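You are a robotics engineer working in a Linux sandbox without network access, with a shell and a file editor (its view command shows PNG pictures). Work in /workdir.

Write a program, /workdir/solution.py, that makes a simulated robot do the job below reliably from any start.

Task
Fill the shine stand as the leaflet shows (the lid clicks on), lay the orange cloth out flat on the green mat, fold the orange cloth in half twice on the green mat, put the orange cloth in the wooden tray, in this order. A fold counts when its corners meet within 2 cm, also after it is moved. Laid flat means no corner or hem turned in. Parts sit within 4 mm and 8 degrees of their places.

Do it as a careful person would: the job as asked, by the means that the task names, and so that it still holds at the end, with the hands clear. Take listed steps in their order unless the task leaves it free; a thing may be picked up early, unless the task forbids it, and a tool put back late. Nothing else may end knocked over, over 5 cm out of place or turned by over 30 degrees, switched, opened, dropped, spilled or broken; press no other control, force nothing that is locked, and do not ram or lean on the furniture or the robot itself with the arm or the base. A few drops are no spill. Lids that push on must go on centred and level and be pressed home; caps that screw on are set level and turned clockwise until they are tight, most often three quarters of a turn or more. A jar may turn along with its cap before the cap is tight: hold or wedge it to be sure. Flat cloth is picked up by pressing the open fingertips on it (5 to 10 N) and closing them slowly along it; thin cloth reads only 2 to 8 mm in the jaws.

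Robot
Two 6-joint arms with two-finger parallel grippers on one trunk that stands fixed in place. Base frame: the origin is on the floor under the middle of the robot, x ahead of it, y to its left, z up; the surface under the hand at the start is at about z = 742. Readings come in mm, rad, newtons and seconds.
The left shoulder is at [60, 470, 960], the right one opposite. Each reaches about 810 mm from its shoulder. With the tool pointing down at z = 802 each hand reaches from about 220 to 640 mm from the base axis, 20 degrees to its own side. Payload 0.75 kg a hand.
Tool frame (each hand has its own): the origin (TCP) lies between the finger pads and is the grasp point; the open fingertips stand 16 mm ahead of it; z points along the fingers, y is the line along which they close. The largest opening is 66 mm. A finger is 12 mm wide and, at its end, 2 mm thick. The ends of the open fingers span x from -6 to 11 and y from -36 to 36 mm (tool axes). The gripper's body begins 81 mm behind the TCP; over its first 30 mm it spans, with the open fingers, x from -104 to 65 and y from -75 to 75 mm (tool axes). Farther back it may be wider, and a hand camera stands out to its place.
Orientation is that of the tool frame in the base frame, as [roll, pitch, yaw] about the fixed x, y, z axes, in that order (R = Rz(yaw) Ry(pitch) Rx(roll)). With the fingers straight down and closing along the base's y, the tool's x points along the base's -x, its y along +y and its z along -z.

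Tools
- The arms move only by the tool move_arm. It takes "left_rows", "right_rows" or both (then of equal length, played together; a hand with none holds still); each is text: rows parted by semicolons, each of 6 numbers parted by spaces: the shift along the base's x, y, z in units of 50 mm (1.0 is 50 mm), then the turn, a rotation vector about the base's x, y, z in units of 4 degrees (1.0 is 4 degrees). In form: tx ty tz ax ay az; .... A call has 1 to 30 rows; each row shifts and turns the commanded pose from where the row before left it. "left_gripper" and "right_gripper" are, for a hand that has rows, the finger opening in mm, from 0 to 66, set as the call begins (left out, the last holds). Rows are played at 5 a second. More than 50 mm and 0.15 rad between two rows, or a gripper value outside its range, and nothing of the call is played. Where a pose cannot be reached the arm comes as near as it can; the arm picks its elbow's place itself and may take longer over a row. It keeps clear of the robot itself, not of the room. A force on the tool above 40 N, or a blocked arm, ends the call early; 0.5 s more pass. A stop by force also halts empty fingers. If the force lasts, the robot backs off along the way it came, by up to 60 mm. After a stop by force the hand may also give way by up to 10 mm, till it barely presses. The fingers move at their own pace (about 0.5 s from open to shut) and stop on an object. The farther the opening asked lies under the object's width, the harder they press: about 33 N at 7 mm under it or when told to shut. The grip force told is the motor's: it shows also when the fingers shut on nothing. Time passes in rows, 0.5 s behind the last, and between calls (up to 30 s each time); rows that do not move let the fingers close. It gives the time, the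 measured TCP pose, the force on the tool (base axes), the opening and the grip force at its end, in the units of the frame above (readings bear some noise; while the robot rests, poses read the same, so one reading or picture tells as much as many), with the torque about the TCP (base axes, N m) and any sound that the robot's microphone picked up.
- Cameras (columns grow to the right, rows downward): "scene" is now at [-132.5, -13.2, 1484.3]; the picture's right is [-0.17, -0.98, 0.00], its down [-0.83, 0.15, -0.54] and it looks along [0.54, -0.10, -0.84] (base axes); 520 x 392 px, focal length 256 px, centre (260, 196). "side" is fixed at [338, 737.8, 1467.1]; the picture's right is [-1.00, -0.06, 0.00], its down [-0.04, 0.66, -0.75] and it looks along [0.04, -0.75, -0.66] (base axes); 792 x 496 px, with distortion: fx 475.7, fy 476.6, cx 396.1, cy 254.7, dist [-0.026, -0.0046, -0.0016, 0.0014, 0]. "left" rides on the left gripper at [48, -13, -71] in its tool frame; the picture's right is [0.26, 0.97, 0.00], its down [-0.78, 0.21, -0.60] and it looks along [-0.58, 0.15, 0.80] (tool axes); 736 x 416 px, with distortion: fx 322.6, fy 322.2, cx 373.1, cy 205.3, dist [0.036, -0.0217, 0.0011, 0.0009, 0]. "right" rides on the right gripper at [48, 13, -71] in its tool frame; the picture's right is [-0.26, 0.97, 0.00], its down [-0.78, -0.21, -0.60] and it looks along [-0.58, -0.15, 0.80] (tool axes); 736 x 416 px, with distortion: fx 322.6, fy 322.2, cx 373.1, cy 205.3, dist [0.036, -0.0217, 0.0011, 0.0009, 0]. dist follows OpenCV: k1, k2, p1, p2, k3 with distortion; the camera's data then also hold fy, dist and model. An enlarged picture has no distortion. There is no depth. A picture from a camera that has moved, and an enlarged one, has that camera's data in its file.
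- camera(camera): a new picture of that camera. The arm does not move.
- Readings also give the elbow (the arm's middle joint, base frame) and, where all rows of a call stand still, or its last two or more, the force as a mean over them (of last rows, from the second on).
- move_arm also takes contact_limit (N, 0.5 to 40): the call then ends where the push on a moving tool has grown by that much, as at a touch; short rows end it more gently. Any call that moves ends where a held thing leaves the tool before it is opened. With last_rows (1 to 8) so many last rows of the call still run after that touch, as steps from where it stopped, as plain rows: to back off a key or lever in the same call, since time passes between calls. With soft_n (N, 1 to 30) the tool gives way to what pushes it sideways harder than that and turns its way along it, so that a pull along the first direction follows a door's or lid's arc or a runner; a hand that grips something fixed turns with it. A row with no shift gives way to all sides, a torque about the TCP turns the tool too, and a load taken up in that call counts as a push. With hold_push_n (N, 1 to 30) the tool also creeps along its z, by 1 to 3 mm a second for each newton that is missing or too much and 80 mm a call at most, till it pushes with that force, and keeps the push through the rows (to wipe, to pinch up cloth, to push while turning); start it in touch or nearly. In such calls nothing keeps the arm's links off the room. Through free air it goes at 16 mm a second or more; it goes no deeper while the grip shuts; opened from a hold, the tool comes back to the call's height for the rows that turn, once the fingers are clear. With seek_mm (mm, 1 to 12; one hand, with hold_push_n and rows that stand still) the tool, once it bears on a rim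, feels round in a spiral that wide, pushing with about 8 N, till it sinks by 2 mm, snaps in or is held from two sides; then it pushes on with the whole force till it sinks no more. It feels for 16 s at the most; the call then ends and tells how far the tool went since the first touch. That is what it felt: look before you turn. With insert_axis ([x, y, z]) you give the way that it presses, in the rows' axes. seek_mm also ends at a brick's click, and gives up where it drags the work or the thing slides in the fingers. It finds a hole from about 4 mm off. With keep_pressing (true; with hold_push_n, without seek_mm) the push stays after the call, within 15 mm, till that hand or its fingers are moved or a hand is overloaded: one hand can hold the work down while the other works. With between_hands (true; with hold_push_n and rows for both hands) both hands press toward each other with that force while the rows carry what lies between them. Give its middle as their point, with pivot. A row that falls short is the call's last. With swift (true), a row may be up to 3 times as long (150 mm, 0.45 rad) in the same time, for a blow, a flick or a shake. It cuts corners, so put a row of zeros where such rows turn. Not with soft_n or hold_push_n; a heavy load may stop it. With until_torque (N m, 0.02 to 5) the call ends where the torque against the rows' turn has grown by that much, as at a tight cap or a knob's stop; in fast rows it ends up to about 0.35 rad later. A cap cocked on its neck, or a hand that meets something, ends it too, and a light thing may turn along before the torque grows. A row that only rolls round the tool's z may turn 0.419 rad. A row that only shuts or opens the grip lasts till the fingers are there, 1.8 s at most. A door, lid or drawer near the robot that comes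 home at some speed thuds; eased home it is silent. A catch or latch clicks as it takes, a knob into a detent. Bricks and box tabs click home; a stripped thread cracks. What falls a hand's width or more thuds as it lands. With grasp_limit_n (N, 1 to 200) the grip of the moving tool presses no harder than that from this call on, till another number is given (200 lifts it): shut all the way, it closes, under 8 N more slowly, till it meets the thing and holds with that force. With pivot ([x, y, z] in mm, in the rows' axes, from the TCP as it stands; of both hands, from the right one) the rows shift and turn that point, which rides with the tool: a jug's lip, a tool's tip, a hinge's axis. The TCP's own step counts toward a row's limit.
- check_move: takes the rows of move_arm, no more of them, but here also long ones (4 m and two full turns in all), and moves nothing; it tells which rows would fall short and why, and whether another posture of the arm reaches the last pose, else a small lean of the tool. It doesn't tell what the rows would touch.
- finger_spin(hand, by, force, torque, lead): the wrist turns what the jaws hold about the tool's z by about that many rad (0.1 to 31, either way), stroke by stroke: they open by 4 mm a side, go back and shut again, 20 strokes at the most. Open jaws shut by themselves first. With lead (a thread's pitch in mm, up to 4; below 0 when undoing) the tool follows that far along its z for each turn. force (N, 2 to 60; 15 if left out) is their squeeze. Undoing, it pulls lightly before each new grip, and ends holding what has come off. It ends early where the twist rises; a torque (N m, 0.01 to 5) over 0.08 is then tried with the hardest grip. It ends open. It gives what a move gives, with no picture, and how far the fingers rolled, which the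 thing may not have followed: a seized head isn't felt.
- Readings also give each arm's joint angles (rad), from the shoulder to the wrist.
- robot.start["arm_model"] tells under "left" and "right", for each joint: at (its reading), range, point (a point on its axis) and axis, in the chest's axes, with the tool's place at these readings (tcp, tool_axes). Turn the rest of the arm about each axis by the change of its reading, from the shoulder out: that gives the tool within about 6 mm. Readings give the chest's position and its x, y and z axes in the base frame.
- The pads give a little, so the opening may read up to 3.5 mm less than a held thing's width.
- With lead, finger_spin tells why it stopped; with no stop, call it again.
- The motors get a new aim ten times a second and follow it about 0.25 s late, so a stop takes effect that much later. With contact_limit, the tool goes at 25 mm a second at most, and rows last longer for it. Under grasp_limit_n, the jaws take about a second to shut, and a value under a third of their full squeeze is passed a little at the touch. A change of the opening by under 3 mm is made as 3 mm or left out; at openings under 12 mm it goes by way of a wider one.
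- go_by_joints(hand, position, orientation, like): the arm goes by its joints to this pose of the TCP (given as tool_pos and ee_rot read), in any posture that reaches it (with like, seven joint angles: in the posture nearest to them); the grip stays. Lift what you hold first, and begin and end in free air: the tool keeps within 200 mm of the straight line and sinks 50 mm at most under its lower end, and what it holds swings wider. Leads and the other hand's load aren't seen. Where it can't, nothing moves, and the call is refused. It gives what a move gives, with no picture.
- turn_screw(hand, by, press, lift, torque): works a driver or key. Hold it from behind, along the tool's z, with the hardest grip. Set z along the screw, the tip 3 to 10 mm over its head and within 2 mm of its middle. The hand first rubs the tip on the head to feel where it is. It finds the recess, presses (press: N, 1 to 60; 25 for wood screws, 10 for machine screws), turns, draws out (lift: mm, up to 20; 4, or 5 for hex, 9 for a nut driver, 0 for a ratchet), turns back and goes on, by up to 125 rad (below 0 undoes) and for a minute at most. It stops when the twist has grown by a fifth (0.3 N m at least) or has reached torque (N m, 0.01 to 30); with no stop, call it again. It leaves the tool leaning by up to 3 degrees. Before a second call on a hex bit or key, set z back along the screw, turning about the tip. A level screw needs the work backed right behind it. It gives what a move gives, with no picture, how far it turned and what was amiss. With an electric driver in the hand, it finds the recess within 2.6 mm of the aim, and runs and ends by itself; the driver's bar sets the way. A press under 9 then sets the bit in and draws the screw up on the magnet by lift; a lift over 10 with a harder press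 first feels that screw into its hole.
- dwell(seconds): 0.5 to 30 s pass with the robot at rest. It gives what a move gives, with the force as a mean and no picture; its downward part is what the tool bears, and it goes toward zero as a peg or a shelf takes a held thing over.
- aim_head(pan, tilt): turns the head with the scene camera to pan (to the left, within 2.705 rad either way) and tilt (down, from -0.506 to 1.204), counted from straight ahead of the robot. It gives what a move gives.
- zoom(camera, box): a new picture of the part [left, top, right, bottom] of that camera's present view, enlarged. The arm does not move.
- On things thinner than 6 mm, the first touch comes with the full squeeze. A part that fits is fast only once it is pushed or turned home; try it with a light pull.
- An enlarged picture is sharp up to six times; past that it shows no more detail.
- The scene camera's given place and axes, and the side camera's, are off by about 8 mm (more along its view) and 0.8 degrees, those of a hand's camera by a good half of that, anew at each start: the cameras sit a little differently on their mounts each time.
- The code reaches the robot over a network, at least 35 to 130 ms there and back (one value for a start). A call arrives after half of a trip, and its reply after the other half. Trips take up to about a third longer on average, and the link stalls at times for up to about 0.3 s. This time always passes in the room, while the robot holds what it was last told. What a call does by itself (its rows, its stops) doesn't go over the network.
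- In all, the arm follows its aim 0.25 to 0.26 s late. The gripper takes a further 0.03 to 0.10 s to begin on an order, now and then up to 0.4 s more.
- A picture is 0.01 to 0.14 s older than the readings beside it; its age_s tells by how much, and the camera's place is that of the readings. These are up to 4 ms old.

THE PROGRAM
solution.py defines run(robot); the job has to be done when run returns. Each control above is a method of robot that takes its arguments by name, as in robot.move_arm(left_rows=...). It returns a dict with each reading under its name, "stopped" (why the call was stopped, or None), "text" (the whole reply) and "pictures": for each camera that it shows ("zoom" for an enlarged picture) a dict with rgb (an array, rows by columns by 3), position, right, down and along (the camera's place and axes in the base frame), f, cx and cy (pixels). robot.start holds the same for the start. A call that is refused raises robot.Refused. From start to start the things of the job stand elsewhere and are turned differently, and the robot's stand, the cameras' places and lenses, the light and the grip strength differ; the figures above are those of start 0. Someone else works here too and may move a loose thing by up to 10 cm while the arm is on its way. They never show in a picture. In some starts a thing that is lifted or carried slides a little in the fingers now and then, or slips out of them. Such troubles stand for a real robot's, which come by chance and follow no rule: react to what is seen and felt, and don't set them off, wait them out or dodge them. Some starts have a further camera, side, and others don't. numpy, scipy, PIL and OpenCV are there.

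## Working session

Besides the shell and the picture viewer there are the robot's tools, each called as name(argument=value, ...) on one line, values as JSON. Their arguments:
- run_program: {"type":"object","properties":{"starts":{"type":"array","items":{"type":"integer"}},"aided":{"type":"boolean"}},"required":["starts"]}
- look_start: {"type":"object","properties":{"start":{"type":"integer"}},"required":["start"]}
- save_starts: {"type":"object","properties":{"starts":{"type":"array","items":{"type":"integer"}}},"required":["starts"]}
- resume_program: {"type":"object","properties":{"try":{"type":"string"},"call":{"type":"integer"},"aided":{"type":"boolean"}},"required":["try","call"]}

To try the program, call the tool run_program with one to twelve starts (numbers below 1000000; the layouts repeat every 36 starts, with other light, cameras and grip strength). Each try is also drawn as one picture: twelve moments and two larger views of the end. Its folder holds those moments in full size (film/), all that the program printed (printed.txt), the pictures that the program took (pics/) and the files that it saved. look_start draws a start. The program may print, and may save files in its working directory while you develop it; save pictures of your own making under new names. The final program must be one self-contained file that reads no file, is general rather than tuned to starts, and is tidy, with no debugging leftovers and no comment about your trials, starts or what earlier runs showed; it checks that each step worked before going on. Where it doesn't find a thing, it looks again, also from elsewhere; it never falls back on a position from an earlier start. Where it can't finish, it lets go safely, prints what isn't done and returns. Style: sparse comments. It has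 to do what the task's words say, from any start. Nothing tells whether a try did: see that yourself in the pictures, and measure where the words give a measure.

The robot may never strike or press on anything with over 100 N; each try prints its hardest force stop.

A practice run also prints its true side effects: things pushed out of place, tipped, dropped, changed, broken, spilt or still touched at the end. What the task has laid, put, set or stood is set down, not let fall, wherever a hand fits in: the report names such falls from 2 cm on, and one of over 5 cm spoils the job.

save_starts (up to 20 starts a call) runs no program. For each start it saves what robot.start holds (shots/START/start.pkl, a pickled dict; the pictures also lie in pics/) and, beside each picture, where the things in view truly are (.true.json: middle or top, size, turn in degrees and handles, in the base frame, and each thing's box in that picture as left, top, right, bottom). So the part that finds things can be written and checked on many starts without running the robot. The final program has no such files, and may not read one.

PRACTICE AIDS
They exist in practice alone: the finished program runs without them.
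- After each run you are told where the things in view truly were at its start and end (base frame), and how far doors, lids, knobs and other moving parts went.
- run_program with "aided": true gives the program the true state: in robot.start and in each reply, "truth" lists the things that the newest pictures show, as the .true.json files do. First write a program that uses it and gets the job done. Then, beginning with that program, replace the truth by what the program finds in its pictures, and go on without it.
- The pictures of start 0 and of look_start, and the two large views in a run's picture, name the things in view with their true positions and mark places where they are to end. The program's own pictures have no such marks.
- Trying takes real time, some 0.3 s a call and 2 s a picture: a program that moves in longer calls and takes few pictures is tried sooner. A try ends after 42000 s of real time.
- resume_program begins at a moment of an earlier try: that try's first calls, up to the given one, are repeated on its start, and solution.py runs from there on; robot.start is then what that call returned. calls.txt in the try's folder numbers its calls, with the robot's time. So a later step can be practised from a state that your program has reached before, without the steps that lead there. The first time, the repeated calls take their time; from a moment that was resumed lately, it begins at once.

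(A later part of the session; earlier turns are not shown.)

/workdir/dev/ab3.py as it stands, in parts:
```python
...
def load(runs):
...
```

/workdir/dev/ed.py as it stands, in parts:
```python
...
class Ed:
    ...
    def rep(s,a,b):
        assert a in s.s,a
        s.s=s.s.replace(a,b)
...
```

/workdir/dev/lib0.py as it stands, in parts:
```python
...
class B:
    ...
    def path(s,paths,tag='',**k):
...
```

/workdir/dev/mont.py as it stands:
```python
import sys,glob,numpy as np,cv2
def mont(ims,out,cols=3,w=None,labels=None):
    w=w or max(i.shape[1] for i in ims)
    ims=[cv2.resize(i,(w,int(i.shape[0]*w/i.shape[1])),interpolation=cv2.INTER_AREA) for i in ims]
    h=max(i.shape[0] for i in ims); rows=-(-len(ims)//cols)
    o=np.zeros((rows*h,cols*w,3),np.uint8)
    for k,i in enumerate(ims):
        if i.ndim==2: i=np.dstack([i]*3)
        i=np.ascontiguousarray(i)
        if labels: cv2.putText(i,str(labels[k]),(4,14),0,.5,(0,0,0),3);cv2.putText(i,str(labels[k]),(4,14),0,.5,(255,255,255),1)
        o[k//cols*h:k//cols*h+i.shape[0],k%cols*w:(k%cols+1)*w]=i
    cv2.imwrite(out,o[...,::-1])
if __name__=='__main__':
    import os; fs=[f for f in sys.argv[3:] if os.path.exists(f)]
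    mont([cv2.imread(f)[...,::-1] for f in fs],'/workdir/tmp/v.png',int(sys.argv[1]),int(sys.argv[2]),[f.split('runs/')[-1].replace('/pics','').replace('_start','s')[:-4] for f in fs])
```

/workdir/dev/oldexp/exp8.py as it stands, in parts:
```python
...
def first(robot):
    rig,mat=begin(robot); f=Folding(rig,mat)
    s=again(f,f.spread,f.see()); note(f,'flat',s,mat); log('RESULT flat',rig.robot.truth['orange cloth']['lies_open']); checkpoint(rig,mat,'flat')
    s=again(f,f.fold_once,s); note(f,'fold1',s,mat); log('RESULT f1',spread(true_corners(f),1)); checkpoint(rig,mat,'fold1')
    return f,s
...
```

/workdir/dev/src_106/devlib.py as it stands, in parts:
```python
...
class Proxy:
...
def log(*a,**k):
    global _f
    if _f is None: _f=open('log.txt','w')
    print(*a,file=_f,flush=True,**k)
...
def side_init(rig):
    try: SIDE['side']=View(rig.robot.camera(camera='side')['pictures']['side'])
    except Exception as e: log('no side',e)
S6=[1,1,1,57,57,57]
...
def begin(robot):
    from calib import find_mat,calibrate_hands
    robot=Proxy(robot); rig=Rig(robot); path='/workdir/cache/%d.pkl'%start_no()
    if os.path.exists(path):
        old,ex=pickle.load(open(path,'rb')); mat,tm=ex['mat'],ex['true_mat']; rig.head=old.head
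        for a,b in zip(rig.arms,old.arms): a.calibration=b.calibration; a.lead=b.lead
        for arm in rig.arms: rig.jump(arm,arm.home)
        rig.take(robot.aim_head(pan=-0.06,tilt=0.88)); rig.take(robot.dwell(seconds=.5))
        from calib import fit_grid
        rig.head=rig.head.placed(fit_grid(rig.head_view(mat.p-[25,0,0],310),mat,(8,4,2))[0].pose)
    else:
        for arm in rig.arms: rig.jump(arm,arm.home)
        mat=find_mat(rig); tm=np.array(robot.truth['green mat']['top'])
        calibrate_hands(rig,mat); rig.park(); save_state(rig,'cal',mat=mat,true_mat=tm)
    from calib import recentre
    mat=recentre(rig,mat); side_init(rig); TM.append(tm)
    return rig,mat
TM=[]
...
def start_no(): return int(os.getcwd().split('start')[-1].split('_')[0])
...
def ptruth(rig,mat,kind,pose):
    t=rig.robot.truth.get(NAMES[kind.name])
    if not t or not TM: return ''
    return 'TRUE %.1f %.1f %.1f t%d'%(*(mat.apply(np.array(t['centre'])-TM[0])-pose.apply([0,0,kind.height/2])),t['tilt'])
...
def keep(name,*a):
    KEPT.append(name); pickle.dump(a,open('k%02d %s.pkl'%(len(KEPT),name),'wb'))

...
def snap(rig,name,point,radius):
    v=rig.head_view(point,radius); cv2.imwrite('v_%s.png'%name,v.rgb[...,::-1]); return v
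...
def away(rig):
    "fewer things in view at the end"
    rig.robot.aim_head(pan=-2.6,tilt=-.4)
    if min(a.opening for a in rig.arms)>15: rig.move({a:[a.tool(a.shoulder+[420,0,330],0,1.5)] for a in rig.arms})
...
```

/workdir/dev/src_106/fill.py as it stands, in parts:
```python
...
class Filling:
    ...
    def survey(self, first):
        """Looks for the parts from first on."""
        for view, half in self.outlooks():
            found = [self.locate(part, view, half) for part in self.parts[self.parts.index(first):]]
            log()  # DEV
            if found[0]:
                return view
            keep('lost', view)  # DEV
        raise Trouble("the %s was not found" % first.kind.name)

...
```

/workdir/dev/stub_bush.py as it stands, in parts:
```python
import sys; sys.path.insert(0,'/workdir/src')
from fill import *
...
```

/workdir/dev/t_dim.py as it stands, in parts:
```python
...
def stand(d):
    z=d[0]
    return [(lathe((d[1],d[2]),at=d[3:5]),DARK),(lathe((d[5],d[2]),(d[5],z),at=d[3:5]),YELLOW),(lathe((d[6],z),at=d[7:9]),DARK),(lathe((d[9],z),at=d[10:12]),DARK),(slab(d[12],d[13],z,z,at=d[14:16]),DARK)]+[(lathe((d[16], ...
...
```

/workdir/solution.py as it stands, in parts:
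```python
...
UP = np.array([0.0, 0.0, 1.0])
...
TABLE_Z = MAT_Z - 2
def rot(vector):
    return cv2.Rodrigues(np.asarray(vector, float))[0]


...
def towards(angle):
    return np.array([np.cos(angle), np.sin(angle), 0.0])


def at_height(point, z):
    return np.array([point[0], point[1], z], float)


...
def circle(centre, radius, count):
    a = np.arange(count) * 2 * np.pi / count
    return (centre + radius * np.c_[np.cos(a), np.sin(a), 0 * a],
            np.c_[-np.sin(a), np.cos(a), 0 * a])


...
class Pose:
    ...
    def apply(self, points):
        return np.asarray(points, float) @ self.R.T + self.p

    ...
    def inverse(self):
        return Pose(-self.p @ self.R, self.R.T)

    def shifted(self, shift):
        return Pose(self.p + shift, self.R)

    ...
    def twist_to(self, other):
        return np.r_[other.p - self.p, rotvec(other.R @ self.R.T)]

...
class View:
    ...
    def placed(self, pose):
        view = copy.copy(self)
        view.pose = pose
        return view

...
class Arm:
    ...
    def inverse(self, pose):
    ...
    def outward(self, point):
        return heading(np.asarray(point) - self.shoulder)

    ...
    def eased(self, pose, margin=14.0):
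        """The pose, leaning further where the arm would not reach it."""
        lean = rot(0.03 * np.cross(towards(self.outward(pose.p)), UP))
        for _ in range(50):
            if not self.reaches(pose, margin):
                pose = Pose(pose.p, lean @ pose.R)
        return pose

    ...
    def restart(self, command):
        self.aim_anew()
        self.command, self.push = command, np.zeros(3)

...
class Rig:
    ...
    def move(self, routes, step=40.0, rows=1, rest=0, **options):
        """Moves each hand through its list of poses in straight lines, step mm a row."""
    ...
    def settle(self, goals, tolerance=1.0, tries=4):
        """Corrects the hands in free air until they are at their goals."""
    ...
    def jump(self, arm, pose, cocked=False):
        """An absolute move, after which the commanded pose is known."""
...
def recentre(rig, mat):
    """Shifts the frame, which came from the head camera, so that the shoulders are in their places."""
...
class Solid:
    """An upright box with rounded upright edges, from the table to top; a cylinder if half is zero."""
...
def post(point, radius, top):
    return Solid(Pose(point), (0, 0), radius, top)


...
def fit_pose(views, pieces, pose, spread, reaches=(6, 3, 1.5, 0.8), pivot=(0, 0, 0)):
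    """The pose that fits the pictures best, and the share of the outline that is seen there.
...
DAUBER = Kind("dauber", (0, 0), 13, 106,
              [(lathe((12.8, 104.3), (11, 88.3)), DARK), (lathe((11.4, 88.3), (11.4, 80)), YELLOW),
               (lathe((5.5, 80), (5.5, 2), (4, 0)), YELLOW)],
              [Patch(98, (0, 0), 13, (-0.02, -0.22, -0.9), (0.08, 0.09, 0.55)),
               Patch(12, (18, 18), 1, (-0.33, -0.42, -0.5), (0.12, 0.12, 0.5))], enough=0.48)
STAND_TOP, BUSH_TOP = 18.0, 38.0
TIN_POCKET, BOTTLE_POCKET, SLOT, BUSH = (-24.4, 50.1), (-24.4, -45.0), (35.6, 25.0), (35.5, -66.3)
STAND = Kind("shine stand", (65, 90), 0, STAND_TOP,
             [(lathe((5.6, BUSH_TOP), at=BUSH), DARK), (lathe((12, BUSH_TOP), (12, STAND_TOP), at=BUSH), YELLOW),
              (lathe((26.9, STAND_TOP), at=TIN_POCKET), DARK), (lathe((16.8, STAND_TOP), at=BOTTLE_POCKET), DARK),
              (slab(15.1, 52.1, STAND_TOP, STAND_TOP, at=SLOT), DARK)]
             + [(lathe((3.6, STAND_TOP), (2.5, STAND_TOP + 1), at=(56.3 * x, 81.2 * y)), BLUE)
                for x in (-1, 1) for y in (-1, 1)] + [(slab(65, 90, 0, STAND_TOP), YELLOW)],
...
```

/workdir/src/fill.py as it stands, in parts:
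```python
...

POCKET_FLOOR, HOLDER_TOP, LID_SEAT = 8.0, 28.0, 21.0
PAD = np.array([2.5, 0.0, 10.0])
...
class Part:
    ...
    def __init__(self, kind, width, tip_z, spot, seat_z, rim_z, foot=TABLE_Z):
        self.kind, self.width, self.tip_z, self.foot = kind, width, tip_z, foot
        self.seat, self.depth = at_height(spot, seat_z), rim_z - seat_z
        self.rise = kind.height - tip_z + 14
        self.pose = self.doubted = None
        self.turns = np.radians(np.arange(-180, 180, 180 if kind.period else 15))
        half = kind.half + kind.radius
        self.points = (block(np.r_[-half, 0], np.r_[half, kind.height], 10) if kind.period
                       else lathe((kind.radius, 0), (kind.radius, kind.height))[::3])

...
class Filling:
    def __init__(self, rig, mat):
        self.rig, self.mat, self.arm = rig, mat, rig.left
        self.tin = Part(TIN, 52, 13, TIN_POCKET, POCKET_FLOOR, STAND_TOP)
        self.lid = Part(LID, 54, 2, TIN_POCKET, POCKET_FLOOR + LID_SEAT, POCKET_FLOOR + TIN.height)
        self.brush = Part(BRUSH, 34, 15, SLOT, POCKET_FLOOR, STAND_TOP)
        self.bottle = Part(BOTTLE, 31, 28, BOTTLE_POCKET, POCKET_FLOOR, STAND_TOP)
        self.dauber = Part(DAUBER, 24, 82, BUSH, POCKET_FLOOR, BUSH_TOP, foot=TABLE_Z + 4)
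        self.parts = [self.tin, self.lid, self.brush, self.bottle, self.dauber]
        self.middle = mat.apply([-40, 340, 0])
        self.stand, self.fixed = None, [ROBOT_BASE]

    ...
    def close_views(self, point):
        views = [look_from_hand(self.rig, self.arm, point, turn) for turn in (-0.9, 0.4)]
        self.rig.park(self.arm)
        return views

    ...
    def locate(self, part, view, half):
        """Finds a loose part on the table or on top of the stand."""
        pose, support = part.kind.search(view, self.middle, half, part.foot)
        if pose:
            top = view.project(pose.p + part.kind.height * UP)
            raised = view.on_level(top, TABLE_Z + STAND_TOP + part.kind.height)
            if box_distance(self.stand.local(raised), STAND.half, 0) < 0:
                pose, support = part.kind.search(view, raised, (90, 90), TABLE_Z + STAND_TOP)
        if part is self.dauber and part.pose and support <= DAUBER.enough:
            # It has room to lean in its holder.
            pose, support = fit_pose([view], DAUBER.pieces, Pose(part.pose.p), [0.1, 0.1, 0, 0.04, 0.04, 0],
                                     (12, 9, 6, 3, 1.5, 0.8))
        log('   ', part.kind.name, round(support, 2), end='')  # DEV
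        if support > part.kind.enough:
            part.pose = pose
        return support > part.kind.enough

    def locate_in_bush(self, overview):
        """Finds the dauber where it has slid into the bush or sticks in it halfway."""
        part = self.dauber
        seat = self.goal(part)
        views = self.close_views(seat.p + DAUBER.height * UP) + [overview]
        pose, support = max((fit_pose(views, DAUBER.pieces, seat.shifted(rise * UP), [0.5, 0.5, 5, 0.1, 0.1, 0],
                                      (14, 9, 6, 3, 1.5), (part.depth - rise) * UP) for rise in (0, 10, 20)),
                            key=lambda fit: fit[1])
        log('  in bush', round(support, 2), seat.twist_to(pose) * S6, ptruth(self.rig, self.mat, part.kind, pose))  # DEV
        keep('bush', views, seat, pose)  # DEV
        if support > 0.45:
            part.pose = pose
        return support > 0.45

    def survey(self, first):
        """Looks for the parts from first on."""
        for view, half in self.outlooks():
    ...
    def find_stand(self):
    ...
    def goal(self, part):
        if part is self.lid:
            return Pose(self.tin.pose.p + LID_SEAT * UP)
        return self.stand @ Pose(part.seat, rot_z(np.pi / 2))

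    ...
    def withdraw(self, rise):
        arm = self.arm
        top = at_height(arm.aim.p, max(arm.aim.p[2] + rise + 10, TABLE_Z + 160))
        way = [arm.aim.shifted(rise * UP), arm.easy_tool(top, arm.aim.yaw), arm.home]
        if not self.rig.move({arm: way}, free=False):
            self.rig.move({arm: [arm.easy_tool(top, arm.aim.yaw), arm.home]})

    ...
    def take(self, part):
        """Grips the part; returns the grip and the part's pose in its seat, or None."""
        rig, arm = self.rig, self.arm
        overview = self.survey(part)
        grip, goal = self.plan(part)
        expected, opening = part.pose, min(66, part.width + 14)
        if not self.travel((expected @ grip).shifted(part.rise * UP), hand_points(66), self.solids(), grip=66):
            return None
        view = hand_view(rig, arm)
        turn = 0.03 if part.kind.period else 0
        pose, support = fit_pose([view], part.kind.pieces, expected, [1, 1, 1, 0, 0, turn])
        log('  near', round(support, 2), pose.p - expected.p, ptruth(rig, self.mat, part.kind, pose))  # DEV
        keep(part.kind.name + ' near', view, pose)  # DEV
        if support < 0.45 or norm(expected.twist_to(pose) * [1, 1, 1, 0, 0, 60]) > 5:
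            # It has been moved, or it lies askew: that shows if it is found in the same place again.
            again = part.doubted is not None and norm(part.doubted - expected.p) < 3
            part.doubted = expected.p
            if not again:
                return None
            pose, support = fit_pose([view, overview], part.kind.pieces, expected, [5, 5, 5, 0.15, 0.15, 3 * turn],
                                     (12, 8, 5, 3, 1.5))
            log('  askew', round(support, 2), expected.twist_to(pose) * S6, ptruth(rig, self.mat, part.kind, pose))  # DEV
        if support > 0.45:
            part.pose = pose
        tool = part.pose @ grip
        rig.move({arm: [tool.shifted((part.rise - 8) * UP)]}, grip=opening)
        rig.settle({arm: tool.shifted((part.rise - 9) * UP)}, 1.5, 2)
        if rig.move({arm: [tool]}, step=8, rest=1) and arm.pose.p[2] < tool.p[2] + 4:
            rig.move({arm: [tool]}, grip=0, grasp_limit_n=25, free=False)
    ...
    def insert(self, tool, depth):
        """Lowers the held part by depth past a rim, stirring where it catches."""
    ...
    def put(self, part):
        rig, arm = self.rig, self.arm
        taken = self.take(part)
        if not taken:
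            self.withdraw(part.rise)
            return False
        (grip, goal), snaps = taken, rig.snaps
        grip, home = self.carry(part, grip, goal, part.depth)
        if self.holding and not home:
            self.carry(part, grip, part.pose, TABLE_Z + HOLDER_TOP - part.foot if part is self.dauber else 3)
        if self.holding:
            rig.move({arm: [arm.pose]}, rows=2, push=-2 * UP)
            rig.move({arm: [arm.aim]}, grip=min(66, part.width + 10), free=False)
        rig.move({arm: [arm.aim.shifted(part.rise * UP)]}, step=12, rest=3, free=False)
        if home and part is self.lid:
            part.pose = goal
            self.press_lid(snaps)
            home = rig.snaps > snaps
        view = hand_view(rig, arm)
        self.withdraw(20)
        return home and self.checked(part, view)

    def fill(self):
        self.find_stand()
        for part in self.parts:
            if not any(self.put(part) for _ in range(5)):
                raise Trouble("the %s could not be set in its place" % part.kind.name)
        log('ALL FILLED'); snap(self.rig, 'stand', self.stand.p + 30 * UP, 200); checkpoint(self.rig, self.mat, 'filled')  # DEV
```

```bash
cd /workdir && cp dev/src_106/fill.py src/fill.py && PYTHONPATH=dev python3 - <<'EOF'
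from ed import Ed
with Ed('src/fill.py') as e:
    e.rep('''        self.pose = self.doubted = None
''','''        self.pose = self.doubted = self.stood = None
        self.pieces = kind.pieces  # those that it is known by where it stands
''')
    e.rep('''        if part is self.dauber and part.pose and support <= DAUBER.enough:
            # It has room to lean in its holder.
            pose, support = fit_pose([view], DAUBER.pieces, Pose(part.pose.p), [0.1, 0.1, 0, 0.04, 0.04, 0],
                                     (12, 9, 6, 3, 1.5, 0.8))
''','')
    e.rep('''        if support > part.kind.enough:
            part.pose = pose
        return support > part.kind.enough
''','''        if support > part.kind.enough:
            part.pose = part.stood = pose
        return support > part.kind.enough

    def locate_leaning(self, overview):
        """Finds the dauber by its head where it leans in its holder or in the bush, perhaps stuck halfway."""
        part, head = self.dauber, DAUBER.pieces[:1]
        for foot, depth in (part.stood, HOLDER_DEPTH), (self.goal(part), part.depth):
            views = self.close_views(foot.p + DAUBER.height * UP) + [overview]
            starts = [(depth, np.zeros(3))] + [(depth / 2, lean) for lean in circle(np.zeros(3), 0.15, 6)[0]]
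            pose, support = max((fit_pose(views, head, foot @ Pose(depth * UP, rot(lean)) @ Pose(-sunk * UP),
                                          [0, 0, 5, 0.1, 0.1, 0], (14, 9, 6, 3, 1.5), sunk * UP)
                                 for sunk, lean in starts), key=lambda fit: fit[1])
            log('  leaning', depth, round(support, 2), foot.twist_to(pose) * S6, ptruth(self.rig, self.mat, part.kind, pose))  # DEV
            keep('leaning', views, foot, pose)  # DEV
            if support > 0.6:
                part.pose, part.pieces = pose, head
                return True
        return False
''')
    e.rep('''            if found[0]:
                return view
''','''            if found[0] or (first is self.dauber and first.stood and self.locate_leaning(view)):
                return view
''')
    e.rep('POCKET_FLOOR, HOLDER_TOP, LID_SEAT = 8.0, 28.0, 21.0','POCKET_FLOOR, HOLDER_TOP, HOLDER_DEPTH, LID_SEAT = 8.0, 28.0, 24.0, 21.0')
    e.rep('BUSH_TOP, foot=TABLE_Z + 4)','BUSH_TOP, TABLE_Z + HOLDER_TOP - HOLDER_DEPTH)')
    e.rep('TABLE_Z + HOLDER_TOP - part.foot if part is self.dauber else 3','HOLDER_DEPTH if part is self.dauber else 3')
    e.rep('fit_pose([view], part.kind.pieces, expected,','fit_pose([view], part.pieces, expected,')
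    e.rep('''fit_pose([view, overview], part.kind.pieces, expected, [5, 5, 5, 0.15, 0.15, 3 * turn],
''','''fit_pose([view, overview], part.pieces, expected, [5, 5, 5, 0.15, 0.15, 3 * turn],
''')
    e.rep('way = [arm.aim.shifted(rise * UP), arm.easy_tool','way = [arm.eased(arm.aim.shifted(rise * UP), 6), arm.easy_tool')
    e.rep('rig.move({arm: [arm.aim.shifted(part.rise * UP)]}, step=12','rig.move({arm: [arm.eased(arm.aim.shifted(part.rise * UP), 6)]}, step=12')
EOF
diff dev/src_106/fill.py src/fill.py | head -80
cat > dev/stub_jam.py <<'EOF'
import sys; sys.path.insert(0,'/workdir/src')
from fill import *
import devlib,glob
def run(robot):
    robot=Proxy(robot)
    robot.start=dict(robot.start); 
    s0=pickle.load(open('/workdir/cache/837.pkl','rb')); rig,ex=s0; rig.robot=robot; mat=ex['mat']; TM.append(ex['true_mat'])
    rig.take(robot.dwell(seconds=.5))
    arm=rig.left
    from calib import recentre
    mat=recentre(rig,mat); side_init(rig)
    for a in rig.arms: a.restart(a.reading)
    rig.jump(arm,arm.pose.shifted(20*UP))
    rig.head=rig.head.placed(rig.head.pose)
    f=Filling(rig,mat); f.withdraw(20)
    f.stand=mat@Pose([25.5,325,-2]); f.dauber.pose=f.dauber.stood=Pose(mat.apply([-90,430,2]))
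    f.fixed+=[Solid(f.stand,STAND.half,0,TABLE_Z+STAND_TOP),post(f.stand.apply(at_height(BUSH,0)),12,TABLE_Z+BUSH_TOP)]
    for p in f.parts[:4]: p.pose=f.goal(p)
    snap(rig,'dropped',f.stand.p+30*UP,140); log('dropped',ptruth(rig,mat,DAUBER,f.goal(f.dauber)))
    for k in range(4):
        try: ok=f.put(f.dauber)
        except Trouble as e: log('TROUBLE',e); break
        log('PUT',k,ok)
        if ok: break
    snap(rig,'stand',f.stand.p+30*UP,200); away(rig)
EOF
cp dev/stub_jam.py solution.py
```

```text
8c8
< POCKET_FLOOR, HOLDER_TOP, LID_SEAT = 8.0, 28.0, 21.0
---
> POCKET_FLOOR, HOLDER_TOP, HOLDER_DEPTH, LID_SEAT = 8.0, 28.0, 24.0, 21.0
21c21,22
<         self.pose = self.doubted = None
---
>         self.pose = self.doubted = self.stood = None
>         self.pieces = kind.pieces  # those that it is known by where it stands
45c46
<         self.dauber = Part(DAUBER, 24, 82, BUSH, POCKET_FLOOR, BUSH_TOP, foot=TABLE_Z + 4)
---
>         self.dauber = Part(DAUBER, 24, 82, BUSH, POCKET_FLOOR, BUSH_TOP, TABLE_Z + HOLDER_TOP - HOLDER_DEPTH)
80,83d80
<         if part is self.dauber and part.pose and support <= DAUBER.enough:
<             # It has room to lean in its holder.
<             pose, support = fit_pose([view], DAUBER.pieces, Pose(part.pose.p), [0.1, 0.1, 0, 0.04, 0.04, 0],
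<                                      (12, 9, 6, 3, 1.5, 0.8))
86c83
<             part.pose = pose
---
>             part.pose = part.stood = pose
88a86,101
>     def locate_leaning(self, overview):
>         """Finds the dauber by its head where it leans in its holder or in the bush, perhaps stuck halfway."""
>         part, head = self.dauber, DAUBER.pieces[:1]
>         for foot, depth in (part.stood, HOLDER_DEPTH), (self.goal(part), part.depth):
>             views = self.close_views(foot.p + DAUBER.height * UP) + [overview]
>             starts = [(depth, np.zeros(3))] + [(depth / 2, lean) for lean in circle(np.zeros(3), 0.15, 6)[0]]
>             pose, support = max((fit_pose(views, head, foot @ Pose(depth * UP, rot(lean)) @ Pose(-sunk * UP),
>                                           [0, 0, 5, 0.1, 0.1, 0], (14, 9, 6, 3, 1.5), sunk * UP)
>                                  for sunk, lean in starts), key=lambda fit: fit[1])
>             log('  leaning', depth, round(support, 2), foot.twist_to(pose) * S6, ptruth(self.rig, self.mat, part.kind, pose))  # DEV
>             keep('leaning', views, foot, pose)  # DEV
>             if support > 0.6:
>                 part.pose, part.pieces = pose, head
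>                 return True
>         return False
> 
94c107
<             if found[0]:
---
>             if found[0] or (first is self.dauber and first.stood and self.locate_leaning(view)):
183c196
<         way = [arm.aim.shifted(rise * UP), arm.easy_tool(top, arm.aim.yaw), arm.home]
---
>         way = [arm.eased(arm.aim.shifted(rise * UP), 6), arm.easy_tool(top, arm.aim.yaw), arm.home]
201c214
<         pose, support = fit_pose([view], part.kind.pieces, expected, [1, 1, 1, 0, 0, turn])
---
>         pose, support = fit_pose([view], part.pieces, expected, [1, 1, 1, 0, 0, turn])
210c223
<             pose, support = fit_pose([view, overview], part.kind.pieces, expected, [5, 5, 5, 0.15, 0.15, 3 * turn],
---
>             pose, support = fit_pose([view, overview], part.pieces, expected, [5, 5, 5, 0.15, 0.15, 3 * turn],
336c349
<             self.carry(part, grip, part.pose, TABLE_Z + HOLDER_TOP - part.foot if part is self.dauber else 3)
---
>             self.carry(part, grip, part.pose, HOLDER_DEPTH if part is self.dauber else 3)
340c353
<         rig.move({arm: [arm.aim.shifted(part.rise * UP)]}, step=12, rest=3, free=False)
---
>         rig.move({arm: [arm.eased(arm.aim.shifted(part.rise * UP), 6)]}, step=12, rest=3, free=False)
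```

resume_program(try="107_start837", call=145, aided=true)

```text
start 837: the program ran to its end; ended at 259 s after 41 calls; force stops 0; side effects: none; picture: runs/109_start837/film.png
truly, at the start (base frame, mm): small wax tin middle [344.0, 170.0, 754.0], turned -172.0 degrees; white lotion bottle middle [506.0, 380.0, 775.0], turned -176.0 degrees; red shine brush middle [409.0, 196.0, 755.0], turned -93.0 degrees; dauber middle [405.0, 330.0, 797.0], turned -90.0 degrees; blue tin lid middle [342.0, 270.0, 745.0], turned 82.0 degrees; orange cloth middle [488.0, -37.0, 753.0], its own corners [[560.0, 77.0, 744.0], [645.0, -59.0, 743.0], [465.0, -181.0, 743.0], [301.0, 25.0, 743.0]], 52% lying open; green mat top [495.0, -100.0, 742.0], turned -90.0 degrees; wooden tray top [465.0, -450.0, 745.0], turned -90.0 degrees; steel shank middle [355.0, 450.0, 762.0], turned 0.0 degrees
truly, at the end (base frame, mm): small wax tin middle [495.0, 275.0, 762.0], turned -173.0 degrees; white lotion bottle middle [496.0, 181.0, 783.0], turned 169.0 degrees; red shine brush middle [556.0, 250.0, 763.0], turned -90.0 degrees; dauber middle [556.0, 158.0, 801.0], turned -107.0 degrees; blue tin lid middle [495.0, 275.0, 774.0], turned 52.0 degrees; orange cloth middle [488.0, -37.0, 753.0], its own corners [[560.0, 77.0, 744.0], [645.0, -59.0, 743.0], [465.0, -181.0, 743.0], [301.0, 25.0, 743.0]], 52% lying open; green mat top [495.0, -100.0, 742.0], turned -90.0 degrees; wooden tray top [465.0, -450.0, 745.0], turned -90.0 degrees
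```

```bash
cd /workdir && cp dev/solution_106.py solution.py; cut -c1-170 runs/109_start837/log.txt; python3 dev/mont.py 2 700 runs/109_start837/v_dropped.png runs/109_start837/v_stand.png
```

```text
dropped TRUE -6.0 6.3 17.0 t10
    dauber 0.0
  leaning 24.0 0.16 [  4.4   1.3  -4.9   0.1 -10.1  -0.4] TRUE 149.7 -166.5 26.8 t10
  leaning 30.0 0.96 [ 4.7 -5.  19.2 -9.6 -9.1 -0. ] TRUE -2.4 2.5 -0.7 t10
plan dauber [15. 12. 11.  0.  8.]
lean 0
  near 1.0 [ 0.2  0.2 -0.2] TRUE -2.6 2.2 -0.5 t10
  shut 22 l -0.6 -0.2 -1.0 F2 -1 4 o22.7
  in hand 0.83 [-2.5  0.1 10.2] [-0.1 -1.1 -0. ] TRUE -2.4 1.0 1.5 t0
  down 23.8 30 l 0.4 0.0 -1.7 F-4 3 1 o23.2
  down 18.4 31 l 0.7 -0.1 -0.9 F1 0 1 o23.2
  down -1.2 32 l 1.5 -0.7 0.3 F2 -1 6 o23.2
  placed 0.92 [ 0.7 -0.5 -1.5] [ 0.5  0.7 -0. ] TRUE -0.0 -0.7 0.0 t0
PUT 0 True
```

View /workdir/tmp/v.png

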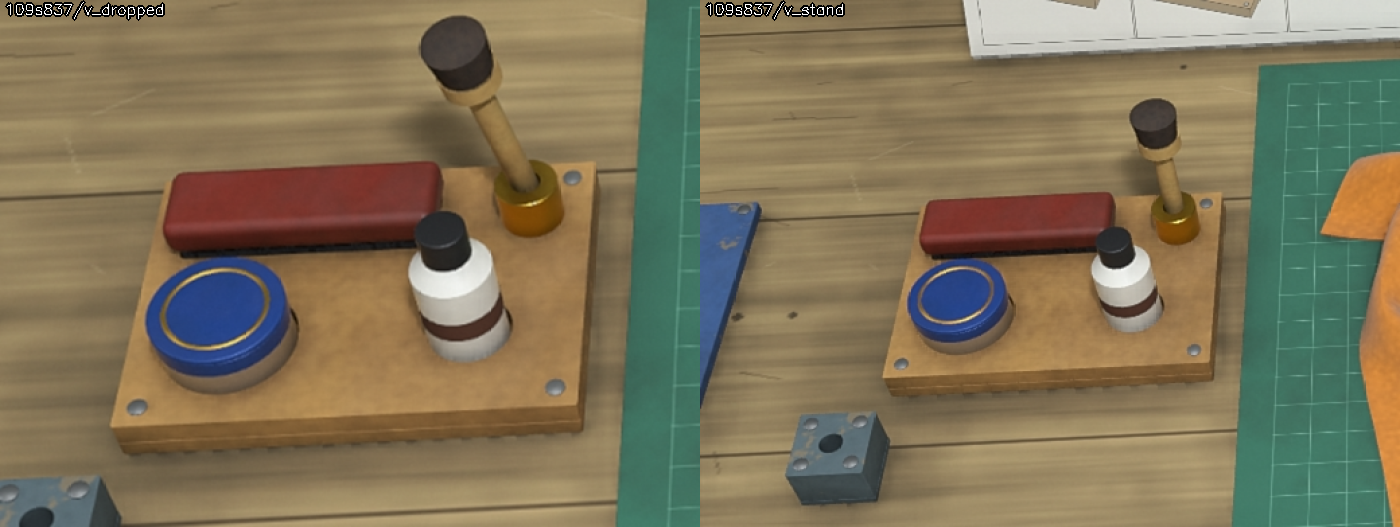

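```bash
cd /workdir && cat > dev/stub_bush.py <<'EOF'
import sys; sys.path.insert(0,'/workdir/src')
from fill import *
# Practice only: lets go of the dauber at the mouth of the holder or the bush, to rehearse what follows a slip there.
CASES={0:('h',16,0.2,0),1:('h',18,0.25,1.6),2:('h',14,0.2,3.1),3:('h',19,0.3,-1.6),4:('b',21,0.22,-1.6),5:('b',31,0,0),6:('b',22,0.24,0.8),7:('b',20,.2,2.5),8:('h',20,.3,.8),12:('b',32,0,0)}
def run(robot):
    rig,mat=begin(robot); f=Filling(rig,mat); f.find_stand()
    where,h,lean,az=CASES[start_no()]; insert0,carry0=f.insert,f.carry; n=[0]; arm=rig.left
    def drop(t,mouth):
        rig.move({arm:[t]},step=2,rest=1,free=False)
        P=Pose(mouth); t=P@Pose([0,0,0],rot(lean*towards(az)))@P.inverse()@t
        rig.move({arm:[t]},step=3,rest=1,free=False)
        rig.move({arm:[t]},grip=40,rest=2,free=False); n[0]=1; Filling.holding=property(lambda s:False)
    def insert(tool,depth):
        if n[0] or where!='b': return insert0(tool,depth)
        tool=tool.shifted(-0.8*towards(arm.outward(tool.p)))
        rig.move({arm:[tool.shifted((depth+4)*UP)]},step=5,rest=1); rig.settle({arm:tool.shifted((depth+3)*UP)},1.0,2)
        drop(tool.shifted(h*UP),f.goal(f.dauber).p+depth*UP); return False
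    def carry(part,grip,goal,depth):
        if n[0] or where!='h': return carry0(part,grip,goal,depth)
        drop(arm.aim.shifted(h*UP),part.pose.p+24*UP); return grip,False
    f.insert,f.carry=insert,carry; holding=Filling.holding
    for k in range(5):
        try: ok=f.put(f.dauber)
        except Trouble as e: log('TROUBLE',e); break
        Filling.holding=holding
        g=f.goal(f.dauber) if where=='b' else f.dauber.stood
        if k==0: snap(rig,'dropped',g.p+60*UP,140); log('dropped',ptruth(rig,mat,DAUBER,g))
        log('PUT',k,ok)
        if ok: break
    snap(rig,'stand',f.stand.p+30*UP,200); away(rig)
EOF
cp dev/stub_bush.py solution.py; ls runs/080_start79/film runs/101_start444/film; python3 dev/mont.py 2 900 $(ls runs/080_start79/pics/*zoom.png | tail -1) $(ls runs/101_start444/pics/*zoom.png | tail -1)
```

```text
runs/101_start444/film:
00_0s.png
01_19s.png
02_46s.png
03_73s.png
04_96s.png
05_119s.png
06_154s.png
07_184s.png
08_229s.png
09_290s.png
10_343s.png
11_415s.pngls: cannot access 'runs/080_start79/film': No such file or directory
ls: cannot access 'runs/080_start79/pics/*zoom.png': No such file or directory
```

run_program(starts=[0,1,2,3,4,5,6,7,8,12], aided=true)

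```text
start 0: the program ran to its end; ended at 84 s after 58 calls; force stops 0; side effects: none; picture: runs/110_start0/film.png
truly, at the start (base frame, mm): small wax tin middle [300.0, 303.0, 754.0], turned -103.0 degrees; white lotion bottle middle [324.0, 372.0, 775.0], turned -62.0 degrees; red shine brush middle [318.0, 179.0, 755.0], turned 57.0 degrees; dauber middle [405.0, 330.0, 797.0], turned -90.0 degrees; blue tin lid middle [480.0, 353.0, 745.0], turned -23.0 degrees; orange cloth middle [514.0, -100.0, 753.0], its own corners [[633.0, -42.0, 745.0], [636.0, -200.0, 743.0], [414.0, -211.0, 743.0], [396.0, 55.0, 743.0]], 52% lying open; green mat top [495.0, -100.0, 742.0], turned -90.0 degrees; wooden tray top [465.0, -450.0, 745.0], turned -90.0 degrees; steel shank middle [355.0, 450.0, 762.0], turned 0.0 degrees
truly, at the end (base frame, mm): small wax tin middle [300.0, 303.0, 754.0], turned -103.0 degrees; white lotion bottle middle [324.0, 372.0, 775.0], turned -62.0 degrees; red shine brush middle [318.0, 179.0, 755.0], turned 57.0 degrees; dauber middle [556.0, 159.0, 801.0], turned -119.0 degrees; blue tin lid middle [480.0, 353.0, 745.0], turned -23.0 degrees; orange cloth middle [514.0, -100.0, 753.0], its own corners [[633.0, -42.0, 745.0], [636.0, -200.0, 743.0], [414.0, -211.0, 743.0], [396.0, 55.0, 743.0]], 52% lying open; wooden tray top [465.0, -450.0, 745.0], turned -90.0 degrees

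start 1: the program ran to its end; ended at 75 s after 54 calls; force stops 0; side effects: none; picture: runs/110_start1/film.png
truly, at the start (base frame, mm): small wax tin middle [241.0, 160.0, 754.0], turned 138.0 degrees; white lotion bottle middle [260.0, 334.0, 775.0], turned 57.0 degrees; red shine brush middle [347.0, 161.0, 756.0], turned 128.0 degrees; dauber middle [355.0, 330.0, 797.0], turned -90.0 degrees; blue tin lid middle [252.0, 263.0, 745.0], turned 96.0 degrees; orange cloth middle [457.0, -59.0, 753.0], its own corners [[545.0, 43.0, 744.0], [607.0, -102.0, 743.0], [417.0, -199.0, 743.0], [280.0, 29.0, 743.0]], 52% lying open; green mat top [445.0, -100.0, 742.0], turned -90.0 degrees; wooden tray top [415.0, -450.0, 745.0], turned -90.0 degrees; cork filler middle [410.0, 450.0, 762.0], turned 0.0 degrees; steel shank middle [305.0, 450.0, 762.0], turned 0.0 degrees; dark heel lift middle [410.0, 541.0, 763.0], turned -90.0 degrees; steel toe plate middle [516.0, 538.0, 761.0], turned -90.0 degrees; pale heel lift middle [305.0, 541.0, 763.0], turned -90.0 degrees; pale heel lift middle [410.0, 636.0, 763.0], turned -90.0 degrees; ribbed top piece middle [515.0, 636.0, 763.0], turned -90.0 degrees; dark heel lift middle [305.0, 636.0, 763.0], turned -90.0 degrees
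truly, at the end (base frame, mm): small wax tin middle [241.0, 160.0, 754.0], turned 138.0 degrees; white lotion bottle middle [260.0, 334.0, 775.0], turned 57.0 degrees; red shine brush middle [347.0, 161.0, 756.0], turned 128.0 degrees; dauber middle [506.0, 159.0, 801.0], turned -119.0 degrees; blue tin lid middle [252.0, 263.0, 745.0], turned 96.0 degrees; orange cloth middle [457.0, -59.0, 753.0], its own corners [[545.0, 43.0, 744.0], [607.0, -102.0, 743.0], [417.0, -199.0, 743.0], [280.0, 29.0, 743.0]], 52% lying open; green mat top [445.0, -100.0, 742.0], turned -90.0 degrees; wooden tray top [415.0, -450.0, 745.0], turned -90.0 degrees

start 2: the program ran to its end; ended at 77 s after 56 calls; force stops 0; side effects: none; picture: runs/110_start2/film.png
truly, at the start (base frame, mm): small wax tin middle [346.0, 220.0, 754.0], turned -91.0 degrees; white lotion bottle middle [277.0, 337.0, 775.0], turned 16.0 degrees; red shine brush middle [412.0, 205.0, 755.0], turned -93.0 degrees; dauber middle [405.0, 330.0, 797.0], turned -90.0 degrees; blue tin lid middle [487.0, 374.0, 745.0], turned 3.0 degrees; orange cloth middle [465.0, -57.0, 753.0], its own corners [[538.0, 55.0, 744.0], [622.0, -76.0, 743.0], [438.0, -206.0, 743.0], [276.0, 5.0, 743.0]], 52% lying open; green mat top [495.0, -100.0, 742.0], turned -90.0 degrees; wooden tray top [465.0, -450.0, 745.0], turned -90.0 degrees; steel shank middle [355.0, 450.0, 762.0], turned 0.0 degrees; cork filler middle [460.0, 450.0, 762.0], turned 0.0 degrees
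truly, at the end (base frame, mm): small wax tin middle [346.0, 220.0, 754.0], turned -91.0 degrees; red shine brush middle [412.0, 205.0, 755.0], turned -93.0 degrees; dauber middle [557.0, 158.0, 801.0], turned -123.0 degrees; blue tin lid middle [487.0, 374.0, 745.0], turned 3.0 degrees; orange cloth middle [465.0, -57.0, 753.0], its own corners [[538.0, 55.0, 744.0], [622.0, -76.0, 743.0], [438.0, -206.0, 743.0], [276.0, 5.0, 743.0]], 52% lying open; green mat top [495.0, -100.0, 742.0], turned -90.0 degrees; wooden tray top [465.0, -450.0, 745.0], turned -90.0 degrees

start 3: the program ran to its end; ended at 87 s after 58 calls; force stops 0; side effects: none; picture: runs/110_start3/film.png
truly, at the start (base frame, mm): small wax tin middle [305.0, 183.0, 754.0], turned 148.0 degrees; white lotion bottle middle [502.0, 366.0, 775.0], turned 154.0 degrees; red shine brush middle [406.0, 233.0, 755.0], turned -81.0 degrees; dauber middle [405.0, 330.0, 797.0], turned -90.0 degrees; blue tin lid middle [332.0, 305.0, 745.0], turned -2.0 degrees; orange cloth middle [461.0, -102.0, 753.0], its own corners [[550.0, -2.0, 744.0], [613.0, -147.0, 743.0], [410.0, -242.0, 743.0], [287.0, -8.0, 743.0]], 52% lying open; green mat top [495.0, -100.0, 742.0], turned -90.0 degrees; wooden tray top [465.0, -450.0, 745.0], turned -90.0 degrees; steel shank middle [355.0, 450.0, 762.0], turned 0.0 degrees; cork filler middle [460.0, 450.0, 762.0], turned 0.0 degrees; pale heel lift middle [355.0, 541.0, 763.0], turned -90.0 degrees; dark heel lift middle [460.0, 541.0, 763.0], turned -90.0 degrees
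truly, at the end (base frame, mm): small wax tin middle [305.0, 183.0, 754.0], turned 148.0 degrees; white lotion bottle middle [502.0, 366.0, 775.0], turned 154.0 degrees; red shine brush middle [406.0, 233.0, 755.0], turned -81.0 degrees; dauber middle [556.0, 159.0, 801.0], turned -75.0 degrees; blue tin lid middle [332.0, 305.0, 745.0], turned -2.0 degrees; orange cloth middle [461.0, -102.0, 753.0], its own corners [[550.0, -2.0, 744.0], [613.0, -147.0, 743.0], [410.0, -242.0, 743.0], [287.0, -8.0, 743.0]], 52% lying open; green mat top [495.0, -100.0, 742.0], turned -90.0 degrees; wooden tray top [465.0, -450.0, 745.0], turned -90.0 degrees

start 4: the program ran to its end; ended at 105 s after 71 calls; force stops 0; side effects: none; picture: runs/110_start4/film.png
truly, at the start (base frame, mm): small wax tin middle [480.0, 358.0, 754.0], turned 55.0 degrees; white lotion bottle middle [297.0, 305.0, 775.0], turned -129.0 degrees; red shine brush middle [370.0, 193.0, 755.0], turned 87.0 degrees; dauber middle [405.0, 330.0, 797.0], turned -90.0 degrees; blue tin lid middle [298.0, 380.0, 745.0], turned 7.0 degrees; orange cloth middle [519.0, -73.0, 753.0], its own corners [[587.0, 42.0, 745.0], [676.0, -89.0, 743.0], [500.0, -219.0, 743.0], [331.0, -14.0, 743.0]], 52% lying open; green mat top [495.0, -100.0, 742.0], turned -90.0 degrees; wooden tray top [465.0, -450.0, 745.0], turned -90.0 degrees; cork filler middle [460.0, 450.0, 762.0], turned 0.0 degrees; steel shank middle [355.0, 450.0, 762.0], turned 0.0 degrees; dark heel lift middle [460.0, 541.0, 763.0], turned -90.0 degrees; pale heel lift middle [355.0, 541.0, 763.0], turned -90.0 degrees; steel toe plate middle [566.0, 538.0, 761.0], turned -90.0 degrees
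truly, at the end (base frame, mm): small wax tin middle [480.0, 358.0, 754.0], turned 55.0 degrees; white lotion bottle middle [297.0, 305.0, 775.0], turned -129.0 degrees; red shine brush middle [370.0, 193.0, 755.0], turned 87.0 degrees; dauber middle [556.0, 159.0, 801.0], turned -117.0 degrees; blue tin lid middle [298.0, 380.0, 745.0], turned 7.0 degrees; orange cloth middle [519.0, -73.0, 753.0], its own corners [[587.0, 42.0, 745.0], [676.0, -89.0, 743.0], [500.0, -219.0, 743.0], [331.0, -14.0, 743.0]], 52% lying open; green mat top [495.0, -100.0, 742.0], turned -90.0 degrees

start 5: the program ran to its end; ended at 190 s after 112 calls; force stops 0; side effects: none; picture: runs/110_start5/film.png
truly, at the start (base frame, mm): small wax tin middle [346.0, 110.0, 754.0], turned 154.0 degrees; white lotion bottle middle [350.0, 237.0, 775.0], turned -147.0 degrees; red shine brush middle [446.0, 107.0, 756.0], turned 115.0 degrees; dauber middle [455.0, 280.0, 797.0], turned -90.0 degrees; blue tin lid middle [590.0, 302.0, 745.0], turned -35.0 degrees; orange cloth middle [527.0, -128.0, 753.0], its own corners [[588.0, -11.0, 744.0], [685.0, -136.0, 743.0], [512.0, -275.0, 743.0], [336.0, -83.0, 743.0]], 51% lying open; green mat top [545.0, -150.0, 742.0], turned -90.0 degrees; wooden tray top [515.0, -500.0, 745.0], turned -90.0 degrees; steel shank middle [405.0, 400.0, 762.0], turned 0.0 degrees; cork filler middle [510.0, 400.0, 762.0], turned 0.0 degrees; pale heel lift middle [405.0, 491.0, 763.0], turned -90.0 degrees
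truly, at the end (base frame, mm): small wax tin middle [346.0, 110.0, 754.0], turned 154.0 degrees; white lotion bottle middle [350.0, 237.0, 775.0], turned -147.0 degrees; red shine brush middle [446.0, 107.0, 756.0], turned 115.0 degrees; dauber middle [600.0, 66.0, 760.0], turned 52.0 degrees; blue tin lid middle [590.0, 302.0, 745.0], turned -35.0 degrees; orange cloth middle [527.0, -128.0, 753.0], its own corners [[588.0, -11.0, 744.0], [685.0, -136.0, 743.0], [512.0, -275.0, 743.0], [336.0, -83.0, 743.0]], 51% lying open; green mat top [545.0, -150.0, 742.0], turned -90.0 degrees; wooden tray top [515.0, -500.0, 745.0], turned -90.0 degrees

start 6: the program ran to its end; ended at 135 s after 93 calls; force stops 0; side effects: none; picture: runs/110_start6/film.png
truly, at the start (base frame, mm): small wax tin middle [318.0, 138.0, 756.0], turned -92.0 degrees; white lotion bottle middle [314.0, 367.0, 775.0], turned -25.0 degrees; red shine brush middle [323.0, 255.0, 755.0], turned 140.0 degrees; dauber middle [405.0, 330.0, 797.0], turned -90.0 degrees; blue tin lid middle [543.0, 363.0, 745.0], turned -177.0 degrees; orange cloth middle [486.0, -140.0, 753.0], its own corners [[595.0, -63.0, 744.0], [622.0, -219.0, 743.0], [403.0, -266.0, 743.0], [335.0, -11.0, 743.0]], 52% lying open; green mat top [495.0, -100.0, 742.0], turned -90.0 degrees; wooden tray top [465.0, -450.0, 745.0], turned -90.0 degrees; steel shank middle [355.0, 450.0, 762.0], turned 0.0 degrees; cork filler middle [460.0, 450.0, 762.0], turned 0.0 degrees
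truly, at the end (base frame, mm): small wax tin middle [318.0, 138.0, 756.0], turned -92.0 degrees; white lotion bottle middle [314.0, 367.0, 775.0], turned -25.0 degrees; red shine brush middle [323.0, 255.0, 755.0], turned 140.0 degrees; dauber middle [556.0, 160.0, 801.0], turned -112.0 degrees; blue tin lid middle [543.0, 363.0, 745.0], turned -177.0 degrees; orange cloth middle [486.0, -140.0, 753.0], its own corners [[595.0, -63.0, 744.0], [622.0, -219.0, 743.0], [403.0, -266.0, 743.0], [335.0, -11.0, 743.0]], 52% lying open; green mat top [495.0, -100.0, 742.0], turned -90.0 degrees; wooden tray top [465.0, -450.0, 745.0], turned -90.0 degrees

start 7: the program ran to its end; ended at 101 s after 70 calls; force stops 0; side effects: none; picture: runs/110_start7/film.png
truly, at the start (base frame, mm): small wax tin middle [250.0, 124.0, 754.0], turned -81.0 degrees; white lotion bottle middle [274.0, 306.0, 775.0], turned 52.0 degrees; red shine brush middle [348.0, 125.0, 755.0], turned 99.0 degrees; dauber middle [355.0, 280.0, 797.0], turned -90.0 degrees; blue tin lid middle [246.0, 223.0, 745.0], turned 100.0 degrees; orange cloth middle [448.0, -109.0, 753.0], its own corners [[516.0, 4.0, 744.0], [603.0, -128.0, 743.0], [424.0, -259.0, 743.0], [261.0, -54.0, 743.0]], 51% lying open; green mat top [445.0, -150.0, 742.0], turned -90.0 degrees; wooden tray top [415.0, -500.0, 745.0], turned -90.0 degrees; cork filler middle [410.0, 400.0, 762.0], turned 0.0 degrees; steel shank middle [305.0, 400.0, 762.0], turned 0.0 degrees; dark heel lift middle [410.0, 491.0, 763.0], turned -90.0 degrees; pale heel lift middle [305.0, 491.0, 763.0], turned -90.0 degrees; steel toe plate middle [516.0, 488.0, 761.0], turned -90.0 degrees; pale heel lift middle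 [410.0, 586.0, 763.0], turned -90.0 degrees; dark heel lift middle [305.0, 586.0, 763.0], turned -90.0 degrees
truly, at the end (base frame, mm): white lotion bottle middle [274.0, 306.0, 775.0], turned 52.0 degrees; red shine brush middle [348.0, 125.0, 755.0], turned 99.0 degrees; dauber middle [506.0, 109.0, 801.0], turned -110.0 degrees; blue tin lid middle [246.0, 223.0, 745.0], turned 100.0 degrees; orange cloth middle [448.0, -109.0, 753.0], its own corners [[516.0, 4.0, 744.0], [603.0, -128.0, 743.0], [424.0, -259.0, 743.0], [261.0, -54.0, 743.0]], 51% lying open; green mat top [445.0, -150.0, 742.0], turned -90.0 degrees; wooden tray top [415.0, -500.0, 745.0], turned -90.0 degrees

start 8: the program ran to its end; ended at 86 s after 59 calls; force stops 0; side effects: none; picture: runs/110_start8/film.png
truly, at the start (base frame, mm): small wax tin middle [295.0, 96.0, 754.0], turned 152.0 degrees; white lotion bottle middle [288.0, 283.0, 775.0], turned -95.0 degrees; red shine brush middle [386.0, 135.0, 755.0], turned 112.0 degrees; dauber middle [405.0, 230.0, 797.0], turned -90.0 degrees; blue tin lid middle [295.0, 210.0, 745.0], turned -87.0 degrees; orange cloth middle [543.0, -167.0, 753.0], its own corners [[643.0, -81.0, 744.0], [688.0, -232.0, 743.0], [471.0, -297.0, 743.0], [381.0, -54.0, 743.0]], 52% lying open; green mat top [495.0, -200.0, 742.0], turned -90.0 degrees; wooden tray top [465.0, -550.0, 745.0], turned -90.0 degrees; steel shank middle [355.0, 350.0, 762.0], turned 0.0 degrees; cork filler middle [460.0, 350.0, 762.0], turned 0.0 degrees; pale heel lift middle [355.0, 441.0, 763.0], turned -90.0 degrees
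truly, at the end (base frame, mm): small wax tin middle [295.0, 96.0, 754.0], turned 152.0 degrees; white lotion bottle middle [288.0, 283.0, 775.0], turned -95.0 degrees; red shine brush middle [386.0, 135.0, 755.0], turned 112.0 degrees; dauber middle [556.0, 59.0, 801.0], turned -105.0 degrees; blue tin lid middle [295.0, 210.0, 745.0], turned -87.0 degrees; orange cloth middle [543.0, -167.0, 753.0], its own corners [[643.0, -81.0, 744.0], [688.0, -232.0, 743.0], [471.0, -297.0, 743.0], [381.0, -54.0, 743.0]], 52% lying open; green mat top [495.0, -200.0, 742.0], turned -90.0 degrees; wooden tray top [465.0, -550.0, 745.0], turned -90.0 degrees

start 12: the program ran to its end; ended at 104 s after 70 calls; force stops 0; side effects: none; picture: runs/110_start12/film.png
truly, at the start (base frame, mm): small wax tin middle [349.0, 92.0, 754.0], turned -71.0 degrees; white lotion bottle middle [372.0, 274.0, 775.0], turned 178.0 degrees; red shine brush middle [445.0, 120.0, 755.0], turned -109.0 degrees; dauber middle [455.0, 230.0, 797.0], turned -90.0 degrees; blue tin lid middle [451.0, 293.0, 745.0], turned 69.0 degrees; orange cloth middle [505.0, -187.0, 753.0], its own corners [[593.0, -87.0, 744.0], [657.0, -232.0, 743.0], [455.0, -328.0, 743.0], [330.0, -96.0, 743.0]], 52% lying open; green mat top [545.0, -200.0, 742.0], turned -90.0 degrees; wooden tray top [515.0, -550.0, 745.0], turned -90.0 degrees; wooden tray middle [515.0, -550.0, 753.0], turned -90.0 degrees; steel shank middle [405.0, 350.0, 762.0], turned 0.0 degrees
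truly, at the end (base frame, mm): small wax tin middle [349.0, 92.0, 754.0], turned -71.0 degrees; white lotion bottle middle [372.0, 274.0, 775.0], turned 178.0 degrees; red shine brush middle [445.0, 120.0, 755.0], turned -109.0 degrees; dauber middle [605.0, 59.0, 801.0], turned -57.0 degrees; blue tin lid middle [451.0, 293.0, 745.0], turned 69.0 degrees; orange cloth middle [505.0, -187.0, 753.0], its own corners [[593.0, -87.0, 744.0], [657.0, -232.0, 743.0], [455.0, -328.0, 743.0], [330.0, -96.0, 743.0]], 52% lying open; green mat top [545.0, -200.0, 742.0], turned -90.0 degrees; wooden tray top [515.0, -550.0, 745.0], turned -90.0 degrees
```

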